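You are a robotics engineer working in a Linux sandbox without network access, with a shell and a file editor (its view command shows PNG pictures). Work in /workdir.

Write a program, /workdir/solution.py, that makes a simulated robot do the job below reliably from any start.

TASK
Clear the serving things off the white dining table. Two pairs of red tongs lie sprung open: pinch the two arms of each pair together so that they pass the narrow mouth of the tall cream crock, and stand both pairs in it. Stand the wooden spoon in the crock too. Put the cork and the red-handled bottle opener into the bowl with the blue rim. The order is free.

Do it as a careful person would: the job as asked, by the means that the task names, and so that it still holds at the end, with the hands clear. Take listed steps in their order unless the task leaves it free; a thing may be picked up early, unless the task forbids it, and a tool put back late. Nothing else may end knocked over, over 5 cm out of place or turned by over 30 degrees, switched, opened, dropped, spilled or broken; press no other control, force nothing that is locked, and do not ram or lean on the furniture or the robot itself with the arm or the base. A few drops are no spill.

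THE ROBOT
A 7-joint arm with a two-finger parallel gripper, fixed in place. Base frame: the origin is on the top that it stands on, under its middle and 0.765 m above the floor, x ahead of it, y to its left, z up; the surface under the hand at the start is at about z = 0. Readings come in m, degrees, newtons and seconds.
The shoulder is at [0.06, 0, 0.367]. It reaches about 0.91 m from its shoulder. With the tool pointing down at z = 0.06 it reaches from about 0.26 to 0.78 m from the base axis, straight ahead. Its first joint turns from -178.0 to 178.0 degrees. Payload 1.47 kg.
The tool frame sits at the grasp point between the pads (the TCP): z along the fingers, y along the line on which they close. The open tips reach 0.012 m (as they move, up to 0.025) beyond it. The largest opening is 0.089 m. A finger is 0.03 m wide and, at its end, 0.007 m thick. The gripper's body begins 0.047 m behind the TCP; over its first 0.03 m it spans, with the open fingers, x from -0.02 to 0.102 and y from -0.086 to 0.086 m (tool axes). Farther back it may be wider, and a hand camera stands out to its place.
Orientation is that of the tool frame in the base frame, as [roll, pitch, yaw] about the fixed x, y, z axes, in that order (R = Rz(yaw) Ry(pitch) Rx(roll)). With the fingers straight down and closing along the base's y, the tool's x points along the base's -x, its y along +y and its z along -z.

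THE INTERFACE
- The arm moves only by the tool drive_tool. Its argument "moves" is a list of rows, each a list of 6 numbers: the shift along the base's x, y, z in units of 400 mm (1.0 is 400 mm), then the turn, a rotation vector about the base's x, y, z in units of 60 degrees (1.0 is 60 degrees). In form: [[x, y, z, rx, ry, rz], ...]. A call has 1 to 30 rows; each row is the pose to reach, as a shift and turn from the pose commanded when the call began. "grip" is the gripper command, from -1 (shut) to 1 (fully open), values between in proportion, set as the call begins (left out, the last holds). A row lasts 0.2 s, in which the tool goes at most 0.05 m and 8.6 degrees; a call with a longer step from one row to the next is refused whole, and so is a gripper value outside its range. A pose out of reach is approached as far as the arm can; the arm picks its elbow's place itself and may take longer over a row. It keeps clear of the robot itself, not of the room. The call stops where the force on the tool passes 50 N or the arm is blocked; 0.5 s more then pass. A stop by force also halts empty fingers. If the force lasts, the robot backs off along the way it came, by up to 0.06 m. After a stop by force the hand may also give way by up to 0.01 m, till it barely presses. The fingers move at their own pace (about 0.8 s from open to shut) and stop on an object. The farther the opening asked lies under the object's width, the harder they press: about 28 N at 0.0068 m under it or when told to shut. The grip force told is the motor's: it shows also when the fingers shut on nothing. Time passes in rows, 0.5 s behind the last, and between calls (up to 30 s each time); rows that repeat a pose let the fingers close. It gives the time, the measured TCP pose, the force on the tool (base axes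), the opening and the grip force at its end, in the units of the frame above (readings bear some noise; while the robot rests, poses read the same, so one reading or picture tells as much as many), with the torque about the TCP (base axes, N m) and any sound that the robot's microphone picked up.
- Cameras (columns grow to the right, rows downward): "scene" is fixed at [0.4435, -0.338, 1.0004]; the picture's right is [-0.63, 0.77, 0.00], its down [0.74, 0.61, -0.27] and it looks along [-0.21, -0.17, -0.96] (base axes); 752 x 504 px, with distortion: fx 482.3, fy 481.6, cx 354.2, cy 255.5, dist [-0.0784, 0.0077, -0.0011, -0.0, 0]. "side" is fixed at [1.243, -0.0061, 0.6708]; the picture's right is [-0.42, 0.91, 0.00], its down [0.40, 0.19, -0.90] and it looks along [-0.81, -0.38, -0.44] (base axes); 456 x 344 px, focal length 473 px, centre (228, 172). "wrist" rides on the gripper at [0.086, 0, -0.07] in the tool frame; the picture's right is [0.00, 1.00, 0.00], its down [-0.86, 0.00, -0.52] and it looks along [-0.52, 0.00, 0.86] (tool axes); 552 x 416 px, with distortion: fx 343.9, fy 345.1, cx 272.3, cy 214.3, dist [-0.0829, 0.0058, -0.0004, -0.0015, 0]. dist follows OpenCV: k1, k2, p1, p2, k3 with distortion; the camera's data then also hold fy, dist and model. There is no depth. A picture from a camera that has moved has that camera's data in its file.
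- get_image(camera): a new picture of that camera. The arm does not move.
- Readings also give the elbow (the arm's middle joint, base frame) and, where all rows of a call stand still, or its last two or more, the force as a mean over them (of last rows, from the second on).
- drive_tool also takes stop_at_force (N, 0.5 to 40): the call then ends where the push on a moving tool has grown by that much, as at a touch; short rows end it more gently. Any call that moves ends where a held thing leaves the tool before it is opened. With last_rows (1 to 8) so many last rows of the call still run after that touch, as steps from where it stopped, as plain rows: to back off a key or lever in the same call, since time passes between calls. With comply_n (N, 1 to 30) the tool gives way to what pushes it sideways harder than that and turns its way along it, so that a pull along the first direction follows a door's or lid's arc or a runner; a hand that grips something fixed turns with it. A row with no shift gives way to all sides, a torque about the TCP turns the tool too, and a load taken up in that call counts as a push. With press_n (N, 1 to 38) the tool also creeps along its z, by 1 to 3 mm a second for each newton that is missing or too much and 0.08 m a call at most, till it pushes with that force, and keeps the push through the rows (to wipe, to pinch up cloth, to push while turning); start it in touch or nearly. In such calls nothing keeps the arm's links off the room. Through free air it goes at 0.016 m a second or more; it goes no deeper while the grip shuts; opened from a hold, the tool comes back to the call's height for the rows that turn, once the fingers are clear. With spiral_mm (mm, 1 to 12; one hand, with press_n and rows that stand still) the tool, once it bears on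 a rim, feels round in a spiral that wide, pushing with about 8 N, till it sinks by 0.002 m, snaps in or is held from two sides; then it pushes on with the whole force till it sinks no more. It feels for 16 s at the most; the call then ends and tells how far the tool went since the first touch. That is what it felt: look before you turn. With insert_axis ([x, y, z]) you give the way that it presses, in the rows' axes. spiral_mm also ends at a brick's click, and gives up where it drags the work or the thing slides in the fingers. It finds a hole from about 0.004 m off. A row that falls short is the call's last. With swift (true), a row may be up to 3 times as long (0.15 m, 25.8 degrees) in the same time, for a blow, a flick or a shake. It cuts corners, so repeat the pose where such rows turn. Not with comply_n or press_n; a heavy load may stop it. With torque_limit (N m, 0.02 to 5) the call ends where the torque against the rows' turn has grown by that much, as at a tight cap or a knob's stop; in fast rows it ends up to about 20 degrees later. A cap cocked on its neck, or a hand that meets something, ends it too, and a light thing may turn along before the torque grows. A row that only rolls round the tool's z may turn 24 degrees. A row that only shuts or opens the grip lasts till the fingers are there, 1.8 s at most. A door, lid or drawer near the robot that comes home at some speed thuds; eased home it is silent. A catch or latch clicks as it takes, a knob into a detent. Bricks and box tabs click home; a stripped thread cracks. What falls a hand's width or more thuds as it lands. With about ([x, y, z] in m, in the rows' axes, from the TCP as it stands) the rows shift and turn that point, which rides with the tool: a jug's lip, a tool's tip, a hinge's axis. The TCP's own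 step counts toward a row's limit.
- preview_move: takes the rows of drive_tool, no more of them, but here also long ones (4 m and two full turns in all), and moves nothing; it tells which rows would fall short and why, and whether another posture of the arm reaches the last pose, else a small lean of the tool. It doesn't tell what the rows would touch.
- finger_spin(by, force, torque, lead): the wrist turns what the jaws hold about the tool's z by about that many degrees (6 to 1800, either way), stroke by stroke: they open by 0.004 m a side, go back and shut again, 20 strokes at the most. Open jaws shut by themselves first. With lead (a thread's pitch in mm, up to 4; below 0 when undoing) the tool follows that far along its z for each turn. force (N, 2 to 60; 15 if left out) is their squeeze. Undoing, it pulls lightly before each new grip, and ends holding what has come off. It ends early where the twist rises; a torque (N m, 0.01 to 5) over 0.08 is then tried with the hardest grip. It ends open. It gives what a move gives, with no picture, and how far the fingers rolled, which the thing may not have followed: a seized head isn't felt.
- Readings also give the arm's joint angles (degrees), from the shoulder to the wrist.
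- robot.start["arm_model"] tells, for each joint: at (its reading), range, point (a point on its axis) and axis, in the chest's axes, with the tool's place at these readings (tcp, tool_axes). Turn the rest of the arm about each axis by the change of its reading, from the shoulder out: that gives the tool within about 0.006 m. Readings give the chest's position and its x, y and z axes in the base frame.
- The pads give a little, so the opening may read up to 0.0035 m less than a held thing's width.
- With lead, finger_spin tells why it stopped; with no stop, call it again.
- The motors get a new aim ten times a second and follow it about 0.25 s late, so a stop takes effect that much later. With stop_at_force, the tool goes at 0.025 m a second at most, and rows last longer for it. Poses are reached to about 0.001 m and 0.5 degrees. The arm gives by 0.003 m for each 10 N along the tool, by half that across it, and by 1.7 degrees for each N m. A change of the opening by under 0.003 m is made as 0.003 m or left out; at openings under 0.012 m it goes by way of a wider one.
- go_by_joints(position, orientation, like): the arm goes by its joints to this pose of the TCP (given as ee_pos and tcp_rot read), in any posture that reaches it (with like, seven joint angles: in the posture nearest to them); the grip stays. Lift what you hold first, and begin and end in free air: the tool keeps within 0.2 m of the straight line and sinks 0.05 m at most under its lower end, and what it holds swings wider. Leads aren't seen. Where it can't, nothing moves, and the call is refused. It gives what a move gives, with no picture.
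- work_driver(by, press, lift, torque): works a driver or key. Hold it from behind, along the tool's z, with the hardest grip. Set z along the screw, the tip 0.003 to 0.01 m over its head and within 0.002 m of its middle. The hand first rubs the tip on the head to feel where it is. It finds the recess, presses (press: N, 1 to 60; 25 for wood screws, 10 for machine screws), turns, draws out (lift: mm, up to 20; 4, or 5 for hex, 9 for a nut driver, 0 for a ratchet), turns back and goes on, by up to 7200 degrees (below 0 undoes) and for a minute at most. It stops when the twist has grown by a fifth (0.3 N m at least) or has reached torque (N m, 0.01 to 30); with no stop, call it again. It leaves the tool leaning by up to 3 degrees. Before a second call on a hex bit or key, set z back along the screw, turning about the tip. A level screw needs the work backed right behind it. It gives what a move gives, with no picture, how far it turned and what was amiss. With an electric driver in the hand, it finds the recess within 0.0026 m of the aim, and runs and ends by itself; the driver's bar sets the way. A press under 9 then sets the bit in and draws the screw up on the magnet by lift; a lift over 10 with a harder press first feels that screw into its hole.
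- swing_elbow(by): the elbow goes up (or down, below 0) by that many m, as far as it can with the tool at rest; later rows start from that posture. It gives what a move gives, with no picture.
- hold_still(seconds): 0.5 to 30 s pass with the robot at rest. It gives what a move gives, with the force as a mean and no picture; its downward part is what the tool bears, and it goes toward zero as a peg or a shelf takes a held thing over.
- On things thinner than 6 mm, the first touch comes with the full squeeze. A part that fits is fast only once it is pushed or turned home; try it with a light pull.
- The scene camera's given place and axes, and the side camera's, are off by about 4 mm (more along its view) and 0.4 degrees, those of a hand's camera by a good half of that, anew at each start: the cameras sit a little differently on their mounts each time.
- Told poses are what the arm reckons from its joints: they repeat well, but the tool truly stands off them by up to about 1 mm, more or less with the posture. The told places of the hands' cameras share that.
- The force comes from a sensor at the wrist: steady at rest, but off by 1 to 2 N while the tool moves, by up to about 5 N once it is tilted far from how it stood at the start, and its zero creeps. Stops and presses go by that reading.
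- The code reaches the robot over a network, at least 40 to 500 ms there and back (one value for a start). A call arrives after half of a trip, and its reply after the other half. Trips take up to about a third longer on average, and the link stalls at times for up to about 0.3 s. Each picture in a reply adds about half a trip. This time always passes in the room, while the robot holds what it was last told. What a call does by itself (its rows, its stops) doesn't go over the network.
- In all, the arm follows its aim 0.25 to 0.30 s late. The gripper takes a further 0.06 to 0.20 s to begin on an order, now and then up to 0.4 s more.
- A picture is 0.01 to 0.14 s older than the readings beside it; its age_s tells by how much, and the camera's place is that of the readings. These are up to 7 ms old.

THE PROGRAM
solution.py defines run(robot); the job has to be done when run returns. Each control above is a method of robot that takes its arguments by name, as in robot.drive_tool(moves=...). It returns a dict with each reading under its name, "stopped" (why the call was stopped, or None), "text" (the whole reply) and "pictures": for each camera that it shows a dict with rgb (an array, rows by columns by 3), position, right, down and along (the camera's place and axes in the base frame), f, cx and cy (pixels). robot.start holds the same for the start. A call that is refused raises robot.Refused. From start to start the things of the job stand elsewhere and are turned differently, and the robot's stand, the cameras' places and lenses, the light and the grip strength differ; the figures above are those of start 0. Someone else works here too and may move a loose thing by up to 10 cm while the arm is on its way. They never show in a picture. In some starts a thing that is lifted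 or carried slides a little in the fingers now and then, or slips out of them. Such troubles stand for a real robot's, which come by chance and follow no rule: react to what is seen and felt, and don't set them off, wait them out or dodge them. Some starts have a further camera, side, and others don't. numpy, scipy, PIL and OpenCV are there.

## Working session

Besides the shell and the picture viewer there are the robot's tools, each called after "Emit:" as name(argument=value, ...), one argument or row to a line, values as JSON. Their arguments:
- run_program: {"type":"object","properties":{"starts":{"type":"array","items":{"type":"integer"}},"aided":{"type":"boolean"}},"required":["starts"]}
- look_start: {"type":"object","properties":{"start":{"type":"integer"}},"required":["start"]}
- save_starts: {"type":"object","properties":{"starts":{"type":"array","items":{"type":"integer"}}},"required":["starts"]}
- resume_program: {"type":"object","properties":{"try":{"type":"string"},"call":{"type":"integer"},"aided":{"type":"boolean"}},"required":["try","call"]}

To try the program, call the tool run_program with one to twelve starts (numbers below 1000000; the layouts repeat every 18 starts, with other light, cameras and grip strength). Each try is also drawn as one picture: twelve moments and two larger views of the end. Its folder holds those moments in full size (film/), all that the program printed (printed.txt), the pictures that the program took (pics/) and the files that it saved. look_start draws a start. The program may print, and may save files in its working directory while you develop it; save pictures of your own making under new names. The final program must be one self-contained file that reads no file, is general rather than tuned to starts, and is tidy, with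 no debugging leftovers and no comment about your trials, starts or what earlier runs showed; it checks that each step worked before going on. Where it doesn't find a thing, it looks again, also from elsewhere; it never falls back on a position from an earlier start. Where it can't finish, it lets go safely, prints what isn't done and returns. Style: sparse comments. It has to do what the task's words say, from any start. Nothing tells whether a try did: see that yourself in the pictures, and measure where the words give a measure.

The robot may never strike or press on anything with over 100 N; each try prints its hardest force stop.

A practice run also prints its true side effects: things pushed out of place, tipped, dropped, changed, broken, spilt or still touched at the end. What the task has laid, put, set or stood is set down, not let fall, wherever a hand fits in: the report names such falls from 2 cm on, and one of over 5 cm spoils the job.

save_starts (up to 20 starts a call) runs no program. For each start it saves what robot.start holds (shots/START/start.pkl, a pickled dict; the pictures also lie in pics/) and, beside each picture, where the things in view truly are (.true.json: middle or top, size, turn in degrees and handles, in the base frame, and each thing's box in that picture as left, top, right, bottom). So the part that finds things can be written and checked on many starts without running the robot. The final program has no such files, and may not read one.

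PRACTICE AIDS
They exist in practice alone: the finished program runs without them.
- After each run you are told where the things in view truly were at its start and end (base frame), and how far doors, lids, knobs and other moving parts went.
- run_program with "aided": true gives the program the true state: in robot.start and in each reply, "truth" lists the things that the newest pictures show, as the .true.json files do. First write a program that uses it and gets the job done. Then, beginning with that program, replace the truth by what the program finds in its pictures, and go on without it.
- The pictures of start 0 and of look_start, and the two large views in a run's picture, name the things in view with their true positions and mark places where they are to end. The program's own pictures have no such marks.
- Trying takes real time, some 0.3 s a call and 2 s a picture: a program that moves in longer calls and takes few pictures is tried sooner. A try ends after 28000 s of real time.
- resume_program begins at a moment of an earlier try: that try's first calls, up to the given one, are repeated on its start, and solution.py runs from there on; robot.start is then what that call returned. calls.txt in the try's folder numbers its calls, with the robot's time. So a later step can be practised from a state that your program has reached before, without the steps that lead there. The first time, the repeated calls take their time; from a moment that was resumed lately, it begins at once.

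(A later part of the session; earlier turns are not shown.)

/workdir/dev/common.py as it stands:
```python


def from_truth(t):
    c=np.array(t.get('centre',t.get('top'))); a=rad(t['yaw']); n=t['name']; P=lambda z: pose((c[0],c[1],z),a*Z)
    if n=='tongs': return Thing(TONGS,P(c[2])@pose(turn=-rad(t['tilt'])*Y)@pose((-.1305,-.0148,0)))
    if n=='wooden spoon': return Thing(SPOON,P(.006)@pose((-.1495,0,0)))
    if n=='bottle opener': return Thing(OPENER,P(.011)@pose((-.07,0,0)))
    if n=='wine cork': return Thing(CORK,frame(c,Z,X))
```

View /workdir/v/p.jpg

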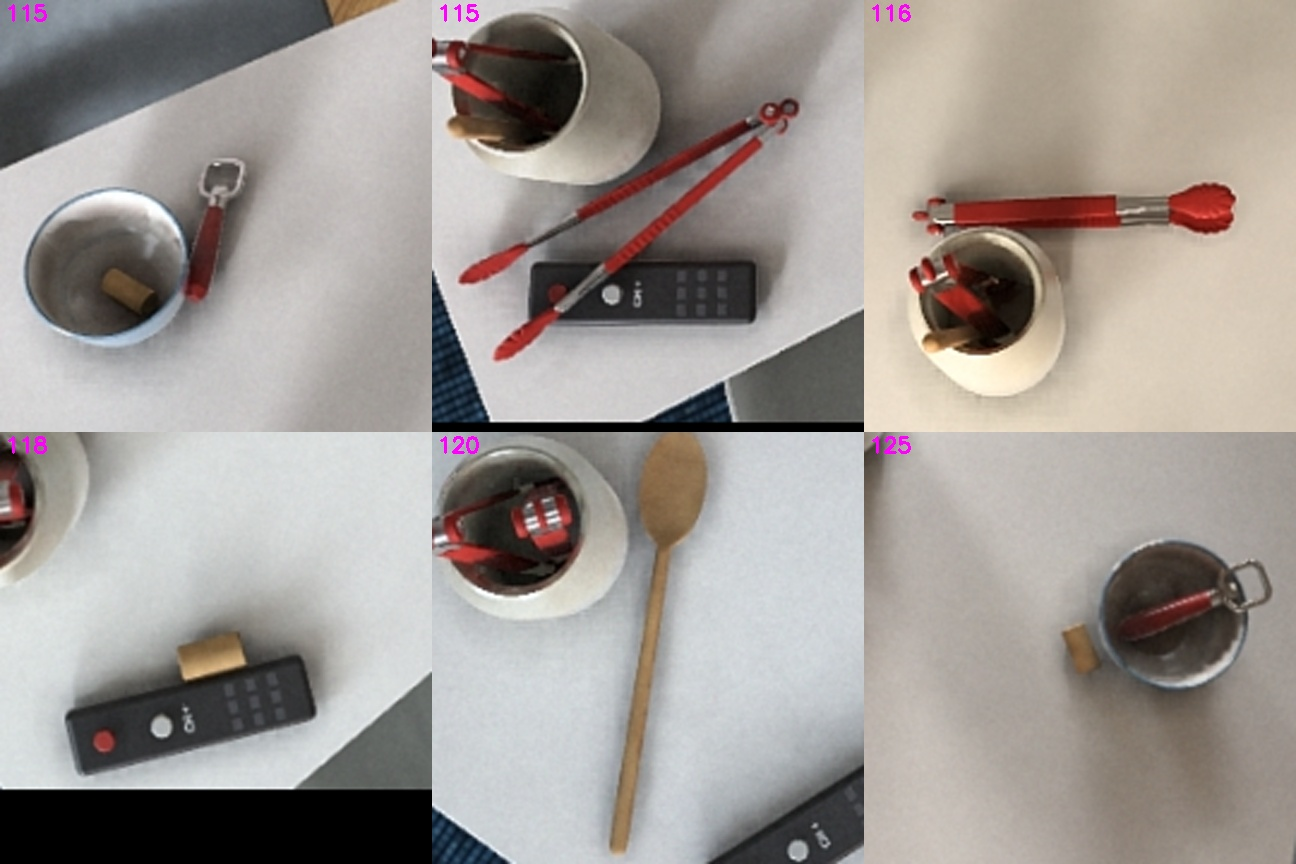

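```bash
cd /workdir; ls; wc -l src/*.py; cat mk.sh lg.sh; cat dev/drop.py; cat src/10_base.py src/20_motion.py
```

```text
__pycache__
dev
lg.sh
mk.sh
pics
runs
shots
solution.py
src
start0
v
  247 src/10_base.py
  192 src/20_motion.py
  116 src/25_things.py
  365 src/30_vision.py
  156 src/35_plan.py
  126 src/38_world.py
  613 src/40_job.py
 1815 total
#!/bin/sh
cd /workdir
if [ "$1" = final ]; then cat src/*.py > solution.py; else cat src/*.py dev/common.py dev/log.py $1 > solution.py; fi
python3 -m py_compile solution.py
#!/bin/sh
# key lines of a log
grep -v -E ' pic [0-9]|spot_in_bowl|-> go |peer_at|align_cam|clear_away|  lift | take |lay_in_bowl$|stand_in_crock$|  insert |in_hand q0.[6-9]|between_pads True|spot_vessel (crock|bowl) True (e\[ ?-?[0-6]\. +-?[0-6]\.\]|\[)|drive_tool grip|survey|drive_tool  stopped|find_grip|refind.*e\(-?[0-5],-?[0-5],|find_rim crock.* 0\.[3-9]. vis|find_rim bowl.* 0\.[5-9]. vis|END|withdraw|recover' /workdir/runs/$1/log.txt | sed 's/  */ /g' | cut -c1-130


def prepare():
    """Practice only: lets go in transit, once for each kind, to exercise the recovery."""
    import os
    rng=np.random.default_rng(int.from_bytes(os.urandom(4),'little')); D=dict(armed=False,done=set())
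    go,through,swing=Job.go,Driver.through,Driver.swing
    def drop(d):
        D['armed']=False; print('DROP',D['kind'].name,d.tool[:3,3].round(2)); d.grip(0.07); d.rest(1); d.grip(0); return 'dropped'
    def ngo(j,q):
        D['armed']=bool(j.held) and j.held.kind not in D['done']
        if D['armed']: D['kind']=j.held.kind; D['done'].add(j.held.kind)
        try: return go(j,q)
        finally: D['armed']=False
    def nthrough(d,poses,speed=.12,guard=None):
        if not D['armed']: return through(d,poses,speed,guard)
        through(d,[blend(d.tool,poses[-1],rng.uniform(.02,.9))],speed,guard); return drop(d)
    def nswing(d,a,b,splits=2):
        if not D['armed'] or rng.random()<.45: return swing(d,a,b,splits)
        D['armed']=False; swing(d,a,a+rng.uniform(.1,.9)*(b-a),splits); return drop(d)
    Job.go,Driver.through,Driver.swing=ngo,nthrough,nswing
"""Clears the table: tongs and spoon into the crock, cork and bottle opener into the bowl."""
import collections
import contextlib
import copy
import functools
import itertools

import cv2
import numpy as np
from scipy.sparse.csgraph import dijkstra
from scipy.spatial import cKDTree
from scipy.spatial.transform import Rotation

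X, Y, Z = np.eye(3)
rad = np.radians
inv = np.linalg.inv
norm = np.linalg.norm


class Trouble(Exception):
    """A step did not work."""


class NoWay(Trouble):
    """The arm has no clear way to do a step."""


# ---------------------------------------------------------------- geometry

def unit(v):
    return v / norm(v, axis=-1, keepdims=True)


def heading(angle):
    return np.array([np.cos(angle), np.sin(angle), 0.0])


def pose(place=(0, 0, 0), turn=(0, 0, 0)):
    T = np.eye(4)
    T[:3, :3] = Rotation.from_rotvec(turn).as_matrix()
    T[:3, 3] = place
    return T


def frame(place, x, z):
    """The pose whose x axis is x and whose z axis is as near to z as can be."""
    x = unit(np.asarray(x, float))
    y = unit(np.cross(z, x))
    T = np.eye(4)
    T[:3] = np.c_[x, y, np.cross(x, y), place]
    return T


def carry(T, points):
    return points @ T[..., :3, :3].swapaxes(-1, -2) + T[..., None, :3, 3]


def spot(T, point):
    return T[:3, :3] @ point + T[:3, 3]


def raised(T, height):
    return pose(height * Z) @ T


def turn_between(A, B):
    return Rotation.from_matrix(B[..., :3, :3] @ A[..., :3, :3].swapaxes(-1, -2)).as_rotvec()


def blend(A, B, t):
    T = pose(turn=t * turn_between(A, B)) @ A
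    T[:3, 3] = (1 - t) * A[:3, 3] + t * B[:3, 3]
    return T


def circle(radius, z=0.0, n=24):
    a = np.arange(n) * 2 * np.pi / n
    return np.c_[radius * np.cos(a), radius * np.sin(a), np.full(n, z)]


def revolve(profile, step=0.004):
    """Surface points of a round thing with this (radius, height) profile."""
    rings = [p for a, b in zip(profile, profile[1:])
             for p in np.linspace(a, b, int(norm(np.subtract(a, b)) / step) + 2)]
    return np.concatenate([circle(r, z, int(2 * np.pi * r / step) + 1) for r, z in rings])


# ---------------------------------------------------------------- the arm

# Covering spheres in mm: link, x, y, z (from the shoulder, all joints at zero), radius.
LINKS = np.array([
    (0, 0, 0, -67, 55), (0, 0, 0, 0, 60), (1, 0, 65, 0, 58), (1, 0, 65, 53, 56), (1, 0, 45, 103, 56),
    (1, 0, 10, 153, 52), (1, 0, 0, 193, 50), (2, 10, 0, 223, 52), (2, 30, 15, 263, 55), (2, 52, 20, 293, 57),
    (3, 52, -50, 293, 55), (3, 15, -50, 323, 54), (3, -15, -45, 363, 54), (3, -25, -15, 403, 50),
    (3, -25, 0, 443, 46), (4, -25, 0, 478, 46), (4, -25, -35, 518, 40), (4, -25, -55, 558, 38),
    (4, -25, -60, 598, 38), (4, -25, -55, 636, 44), (5, -25, 14, 636, 52), (5, -60, 10, 636, 50),
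    (5, -101, 0, 631, 48), (5, -101, 0, 673, 43), (5, -101, 0, 713, 43)])
# In the tool frame: the gripper's body, its plug box and the camera on its stalk.
PALM = np.array([s for y in (-1, 1) for s in (
    (0, 14 * y, -130, 39), (0, 16 * y, -100, 38), (0, 22 * y, -70, 27),
    (-42, 10 * y, -88, 22), (-42, 10 * y, -112, 22))]
    + [(90, 0, -77, 22), (68, 0, -98, 12), (50, 0, -112, 12)]) / 1000
OPEN = 0.089
FINGER_HALF = 0.015


def finger_reach(opening):
    """How far the tips stand beyond the TCP; they swing on 55 mm links."""
    return np.sqrt(0.055 ** 2 - (opening / 2 - 0.009) ** 2) - 0.030


def hand_spheres(opening):
    """Rows of x, y, z, radius and the room to keep, in the tool frame."""
    tip, half = finger_reach(opening), opening / 2
    rows = [(*s, 0.006) for s in PALM]
    for side in (-1, 1):
        rows += [(x, side * (half + out), tip - back, r, 0.0) for x in (-0.011, 0, 0.011)
                 for out, back, r in ((.0035, .004, .004), (.004, .014, .0045), (.005, .026, .006), (.009, .04, .009))]
        rows += [(0, side * (half + 0.021), tip - 0.061, 0.019, 0.003),
                 (0, side * (half / 2 + 0.03), tip / 2 - 0.07, 0.019, 0.003)]
    return np.array(rows)


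class Arm:
    def __init__(self, start):
        model = start["arm_model"]
        chest = np.eye(4)
        chest[:3] = np.c_[np.transpose(start["chest axes"]), start["chest position"]]
        self.low, self.high = rad(model["range"]).T
        self.tool = chest @ frame(model["tcp"], model["tool_axes"][0], model["tool_axes"][2])
        self._set_joints(carry(chest, np.array(model["point"])), unit(np.array(model["axis"]) @ chest[:3, :3].T))
        zero = self.frames(-rad(model["at"]))
        self.tool = zero[7]
        self._set_joints(*self._joints(zero))
        self.shoulder = self.point[1]

    def _set_joints(self, point, axis):
        self.point, self.axis = point, axis
        self.cross = np.array([np.cross(np.eye(3), a) for a in axis])

    def _joints(self, F):
        R = F[..., :7, :3, :3]
        return (R @ self.point[..., None])[..., 0] + F[..., :7, :3, 3], (R @ self.axis[..., None])[..., 0]

    def frames(self, q):
        """The motions of the seven links, then the tool's pose."""
        a = q[..., None, None]
        R = np.eye(3) + np.sin(a) * self.cross + (1 - np.cos(a)) * (self.cross @ self.cross)
        F = np.zeros(q.shape[:-1] + (8, 4, 4))
        F[..., :7, :3, :3] = R
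        F[..., :7, :3, 3] = self.point - (R @ self.point[..., None])[..., 0]
        F[..., 3, 3] = 1
        F[..., 7, :, :] = self.tool
        for j in range(1, 8):
            F[..., j, :, :] = F[..., j - 1, :, :] @ F[..., j, :, :]
        return F

    def tool_at(self, q):
        return self.frames(q)[..., 7, :, :]

    def solve(self, T, q, rounds):
        """Least-motion inverse kinematics for a batch; also tells which postures arrived."""
        for _ in range(rounds):
            F = self.frames(q)
            miss = np.c_[T[..., :3, 3] - F[:, 7, :3, 3], 0.3 * turn_between(F[:, 7], T)]
            point, axis = self._joints(F)
            J = np.concatenate([np.cross(axis, F[:, 7:, :3, 3] - point), 0.3 * axis], -1)
            step = (J @ np.linalg.solve(J.swapaxes(1, 2) @ J + 1e-4 * np.eye(6), miss[..., None]))[..., 0]
            q = np.clip(q + step / np.maximum(1, np.abs(step).max(1, keepdims=True) / 0.5), self.low, self.high)
        return q, norm(miss, axis=1) < 0.001

    def stretch(self, T):
        """The share of the arm's length that these tool poses need at least."""
        wrist = T[..., :3, 3] - 0.247 * T[..., :3, 2] - self.shoulder
        axial = (wrist * T[..., :3, 2]).sum(-1)
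        return np.hypot(axial, norm(np.cross(wrist, T[..., :3, 2]), axis=-1) - 0.076) / 0.649

    def seeds(self, T, rng):
        away = T[:, :3, 3] - 0.2 * T[:, :3, 2] - self.shoulder
        swing = rng.uniform(-1, 1, (len(T), 1))
        q = rad(rng.uniform([-10, 10, -10, 40, -100, -70, -140], [10, 50, 10, 120, 100, 130, 140], (len(T), 7))
                + swing * [-50, 0, 95, 0, -60, 0, 0] + np.abs(swing) * [0, 50, 0, 0, 0, 0, 0])
        q[:, 0] += np.arctan2(away[:, 1], away[:, 0])
        return q

    def spheres(self, F, hand):
        """Centres, radii and the room to keep, for the links and the given spheres of the tool."""
        links = F[..., LINKS[:, 0], :3, :]
        centres = (links[..., :3] @ (LINKS[:, 1:4] / 1000 + self.shoulder)[..., None])[..., 0] + links[..., 3]
        return (np.concatenate([centres, carry(F[..., 7, :, :], hand[:, :3])], -2),
                np.r_[LINKS[:, 4] / 1000, hand[:, 3]], np.r_[np.full(len(LINKS), 0.012), hand[:, 4]])

    def apart(self, a, b):
        """How far the arm lies apart in two postures, from the elbow on."""
        centres = self.spheres(self.frames(np.array([a, b])), hand_spheres(OPEN))[0][:, 9:]
        return norm(centres[0] - centres[1], axis=1).max()

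    @staticmethod
    def own_room(centres, radii):
        """The gap between what the wrist carries and the arm up to its forearm."""
        near, far = centres[..., :18, :], centres[..., len(LINKS) + 6:, :]
        squared = ((near ** 2).sum(-1)[..., None] + (far ** 2).sum(-1)[..., None, :]
                   - 2 * near @ far.swapaxes(-1, -2))
        return (np.sqrt(np.abs(squared)) - radii[:18, None] - radii[len(LINKS) + 6:]).min((-1, -2))


# ---------------------------------------------------------------- obstacles

STAND = np.array([(-0.17, -0.15, -0.1), (0.15, 0.23, 0.11)])
BOUQUET_TOP, BOUQUET_RADIUS, VASE_RADIUS = 0.435, 0.145, 0.047
FAR = 0.05


class Room:
    """Free space: above the table, beside the robot's stand, the bouquet and a cloud of small things."""

    def __init__(self, bouquet, cloud=()):
        self.bouquet = bouquet
        self.tree = cKDTree(np.concatenate([[(9, 9, 9)], *cloud]))

    def distance(self, P):
        z = P[..., 2]
        stand = norm(np.maximum(np.maximum(STAND[0] - P, P - STAND[1]), 0), axis=-1)
        column = np.hypot(np.hypot(P[..., 0] - 0.06, P[..., 1]), np.maximum(z - 0.3, 0)) - 0.065
        r = norm(P[..., :2] - self.bouquet, axis=-1)
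        side, top = r - BOUQUET_RADIUS + 0.02, z - BOUQUET_TOP + 0.02
        crown = np.where((side > 0) & (top > 0), np.hypot(side, top), np.maximum(side, top)) - 0.02
        crown = np.maximum(crown, 0.64 * (r - 0.05) - 0.77 * (z - 0.235))
        vase = np.maximum(r - VASE_RADIUS, z - 0.3)
        return np.minimum.reduce([stand, column, crown, vase])

    def gap(self, P, radii, keep):
        """The least spare room of sets of spheres, up to FAR."""
        need = radii + keep
        gaps = np.minimum(self.distance(P), P[..., 2]) - need
        for group, reach in ((need > 0.03, 0.08), (need <= 0.03, 0.03)):
            low = group & (P[..., 2] < 0.31 + reach + FAR)
            near = self.tree.query(P[low], distance_upper_bound=reach + FAR)[0]
            gaps[low] = np.minimum(gaps[low], near - np.broadcast_to(need, gaps.shape)[low])
        return np.minimum(gaps.min(-1), FAR)

    def hand_gap(self, T, hand):
        return self.gap(carry(T, hand[:, :3]), hand[:, 3], hand[:, 4])

    def arm_gap(self, arm, q, hand):
        centres, radii, keep = arm.spheres(arm.frames(q), hand)
        return np.minimum(self.gap(centres[..., 5:, :], radii[5:], keep[5:]), arm.own_room(centres, radii))


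# ---------------------------------------------------------------- planning

# Each track is a row of tool poses that begins in free air.
Ways = collections.namedtuple("Ways", "tracks prices")
JOINT_WEIGHT = np.array([1.2, 1.2, 0.8, 0.8, 0.5, 0.5, 0.35])


def gather(pairs):
    tracks, prices = zip(*pairs) if pairs else (np.zeros((0, 1, 4, 4)), ())
    return Ways(np.array(tracks), np.array(prices, float))


def joint_distance(a, b):
    return norm((a - b) * JOINT_WEIGHT, axis=-1)


class Planner:
    def __init__(self, arm):
        self.arm = arm
        self.rng = np.random.default_rng(1)

    def shortlist(self, room, ways, hand, count):
        """The cheapest ways that are in reach and clear for the hand, and their prices."""
        stretch = self.arm.stretch(ways.tracks).max(1)
        prices = ways.prices + 400 * np.maximum(stretch - 0.93, 0) ** 2
        order = np.argsort(prices, kind="stable")
        order = order[(stretch[order] < 0.988) & np.isfinite(prices[order])]
        able = np.zeros(0, int)
        while len(order) and len(able) < count:
            batch, order = order[:100], order[100:]
            batch = batch[room.hand_gap(ways.tracks[batch, -1], hand) > 0]
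            able = np.r_[able, batch[room.hand_gap(ways.tracks[batch], hand).min(1) > 0]]
        prices[able] += 25 * np.maximum(0.012 - room.hand_gap(ways.tracks[able], hand[:len(PALM)]).min(1), 0)
        return able[np.argsort(prices[able], kind="stable")[:count]], prices

    def postures(self, room, ways, hand, now):
        """Clear postures for the best ways: each one's way, the joints along it, and a cost."""
        arm, tracks = self.arm, ways.tracks
        able, prices = self.shortlist(room, ways, hand, 60)
        which = np.repeat(able, max(16, 240 // max(len(able), 1)))
        if len(which):
            seeds = arm.seeds(tracks[which, 0], self.rng)
            seeds[np.unique(which, return_index=True)[1]] = now
            q, ok = arm.solve(tracks[which, 0], seeds, 22)
            which, path = which[ok], [q[ok]]
        if not len(which):
            return which, np.zeros((0, tracks.shape[1], 7)), np.zeros(0)
        good = np.ones(len(which), bool)
        for k in range(1, tracks.shape[1]):
            q, ok = arm.solve(tracks[which, k], path[-1], 6)
            good &= ok & (np.abs(q - path[-1]).max(1) < rad(30))
            path.append(q)
        path = np.stack(path, 1)
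        slack = np.minimum(path - arm.low, arm.high - path).min((1, 2))
        good &= (slack > rad(12)) & (path[..., 3].min(1) > rad(35)) & (np.abs(path[..., 2]).max(1) < rad(110))
        which, path, slack = which[good], path[good], slack[good]
        if not len(which):
            return which, path, np.zeros(0)
        gap = room.arm_gap(arm, path, hand).min(1)
        links = room.arm_gap(arm, path, hand[:7]).min(1)
        cost = (prices[which] + 60 * np.maximum(0.025 - links, 0) + 3 * np.maximum(rad(30) - slack, 0)
                + 0.15 * np.abs(path[:, 0, [2, 4]]).sum(1)
                + 0.15 * joint_distance(path[:, 0], now))
        return which[gap > 0], path[gap > 0], cost[gap > 0]

    def straight(self, room, q, poses, hand):
        """The gaps on the way from the posture q straight through these poses, and the posture at the end."""
        path = [q]
        for B in poses:
            A = self.arm.tool_at(path[-1])
            steps = int(max(norm(B[:3, 3] - A[:3, 3]) / 0.02, norm(turn_between(A, B)) / 0.08)) + 1
            for t in np.linspace(0, 1, steps + 1)[1:]:
                q, ok = self.arm.solve(blend(A, B, t)[None], path[-1][None], 4)
                slack = np.minimum(q - self.arm.low, self.arm.high - q).min()
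                if not ok[0] or slack < rad(4) or np.abs(q - path[-1]).max() > rad(20):
                    return np.array([0, -np.inf]), q[0]
                path.append(q[0])
        return room.arm_gap(self.arm, np.array(path), hand), path[-1]

    def route(self, room, a, b, hand, toll=None):
        """Joint waypoints from a to b, by a lazily checked roadmap; toll prices the tool's poses."""
        arm, rng = self.arm, self.rng
        spare = np.minimum(room.arm_gap(arm, np.array([a, b]), hand) - 0.002, 0.02)

        def price(p, q):
            way = np.linspace(p, q, int(joint_distance(p, q) / 0.045) + 3)
            need = np.minimum(0.02, np.minimum(spare[0] + 0.05 * joint_distance(way, a),
                                               spare[1] + 0.05 * joint_distance(way, b)))
            if (room.arm_gap(arm, way, hand) < need).any():
                return np.inf
            return 0.15 + joint_distance(p, q) * (1 + (toll(arm.tool_at(way)) if toll else 0))

        direct = price(a, b)
        if direct < 0.2 + 1.15 * joint_distance(a, b):
            return [a, b]
        A, B = arm.tool_at(a), arm.tool_at(b)
        for count, spread in ((120, 0.25), (260, 0.6), (400, 0.35), (500, 0.8)):
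            t = np.clip(rng.uniform(-0.2, 1.2, count), 0, 1)
            seeds = a + t[:, None] * (b - a)
            poses = np.array([pose(rng.normal(0, 0.15 * spread, 3) + rng.uniform(0, 0.2 + spread / 3) * Z)
                              @ blend(A, B, s) for s in t])
            nodes = np.r_[arm.solve(poses, seeds, 12)[0],
                          seeds + rng.normal(0, spread, (count, 7)) - rng.uniform(0, 0.6, (count, 1)) * np.eye(7)[1]]
            nodes = nodes[(np.minimum(nodes - arm.low, arm.high - nodes).min(1) > rad(10)) & (nodes[:, 3] > rad(22))]
            nodes = np.r_[[a, b], nodes[room.arm_gap(arm, nodes, hand) > 0.025]]
            cost = 0.15 + joint_distance(nodes[:, None], nodes)
            if toll:
                own = np.array([toll(T[None]) for T in arm.tool_at(nodes)])
                cost += (cost - 0.15) * (own[:, None] + own) / 2
            known = np.zeros(cost.shape, bool)
            cost[0, 1], known[0, 1] = direct, True
            for _ in range(900):
                total, before = dijkstra(cost, indices=0, return_predecessors=True)
                if not np.isfinite(total[1]):
                    break
                way = [1]
                while way[0]:
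                    way.insert(0, before[way[0]])
                open_edges = [(i, j) for i, j in zip(way, way[1:]) if not known[i, j]]
                if not open_edges:
                    return list(nodes[way])
                for i, j in open_edges:
                    cost[i, j] = cost[j, i] = price(nodes[i], nodes[j])
                    known[i, j] = known[j, i] = True
            if np.isfinite(direct):
                return [a, b]
        raise NoWay("no clear way for the arm")


# ---------------------------------------------------------------- driving

class Driver:
    def __init__(self, robot, arm):
        self.robot, self.arm = robot, arm
        self.reading = robot.start

    @property
    def tool(self):
        turn = Rotation.from_euler("xyz", self.reading["tcp_rot"], degrees=True)
        return pose(self.reading["ee_pos"], turn.as_rotvec())

    @property
    def joints(self):
        return rad(self.reading["joint angles"])

    @property
    def opening(self):
        return self.reading["grip_width"]

    @property
    def force(self):
        return np.array(self.reading["force"])

    def rest(self, seconds=0.5):
        self.reading = self.robot.hold_still(seconds=seconds)

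    def grip(self, opening):
        order = float(np.clip(2 * opening / OPEN - 1, -1, 1))
        self.reading = self.robot.drive_tool(moves=[[0] * 6] * 3, grip=order)

    def through(self, poses, speed=0.12, guard=None):
        """Straight moves through these poses; tells why the robot stopped early, or None."""
        rows, last = [], self.tool
        for T in poses:
            steps = max(norm(T[:3, 3] - last[:3, 3]) / (0.2 * speed),
                        norm(turn_between(last, T)) / min(rad(7), 0.9 * speed))
            rows += [blend(last, T, t) for t in np.linspace(0, 1, int(steps) + 2)[1:]]
            last = T
        rows.append(last)
        options = {"stop_at_force": guard} if guard else {}
        for part in np.array_split(rows, -(-len(rows) // 30)):
            here = self.tool
            moves = np.c_[(part[:, :3, 3] - here[:3, 3]) / 0.4, turn_between(here, part) / rad(60)]
            self.reading = self.robot.drive_tool(moves=moves.tolist(), **options)
            if self.reading["stopped"]:
                return self.reading["stopped"]
        return None

    def swing(self, a, b, splits=2):
        """A joint move, in halves if the robot refuses it; tells why the robot stopped early, or None."""
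        T = self.arm.tool_at(b)
        angles = Rotation.from_matrix(T[:3, :3]).as_euler("xyz", degrees=True)
        try:
            self.reading = self.robot.go_by_joints(position=T[:3, 3].tolist(), orientation=angles.tolist(),
                                                   like=np.degrees(b).tolist())
        except self.robot.Refused:
            if not splits:
                return self.through([T])
            return self.swing(a, (a + b) / 2, splits - 1) or self.swing((a + b) / 2, b, splits - 1)
        return self.reading["stopped"]
```

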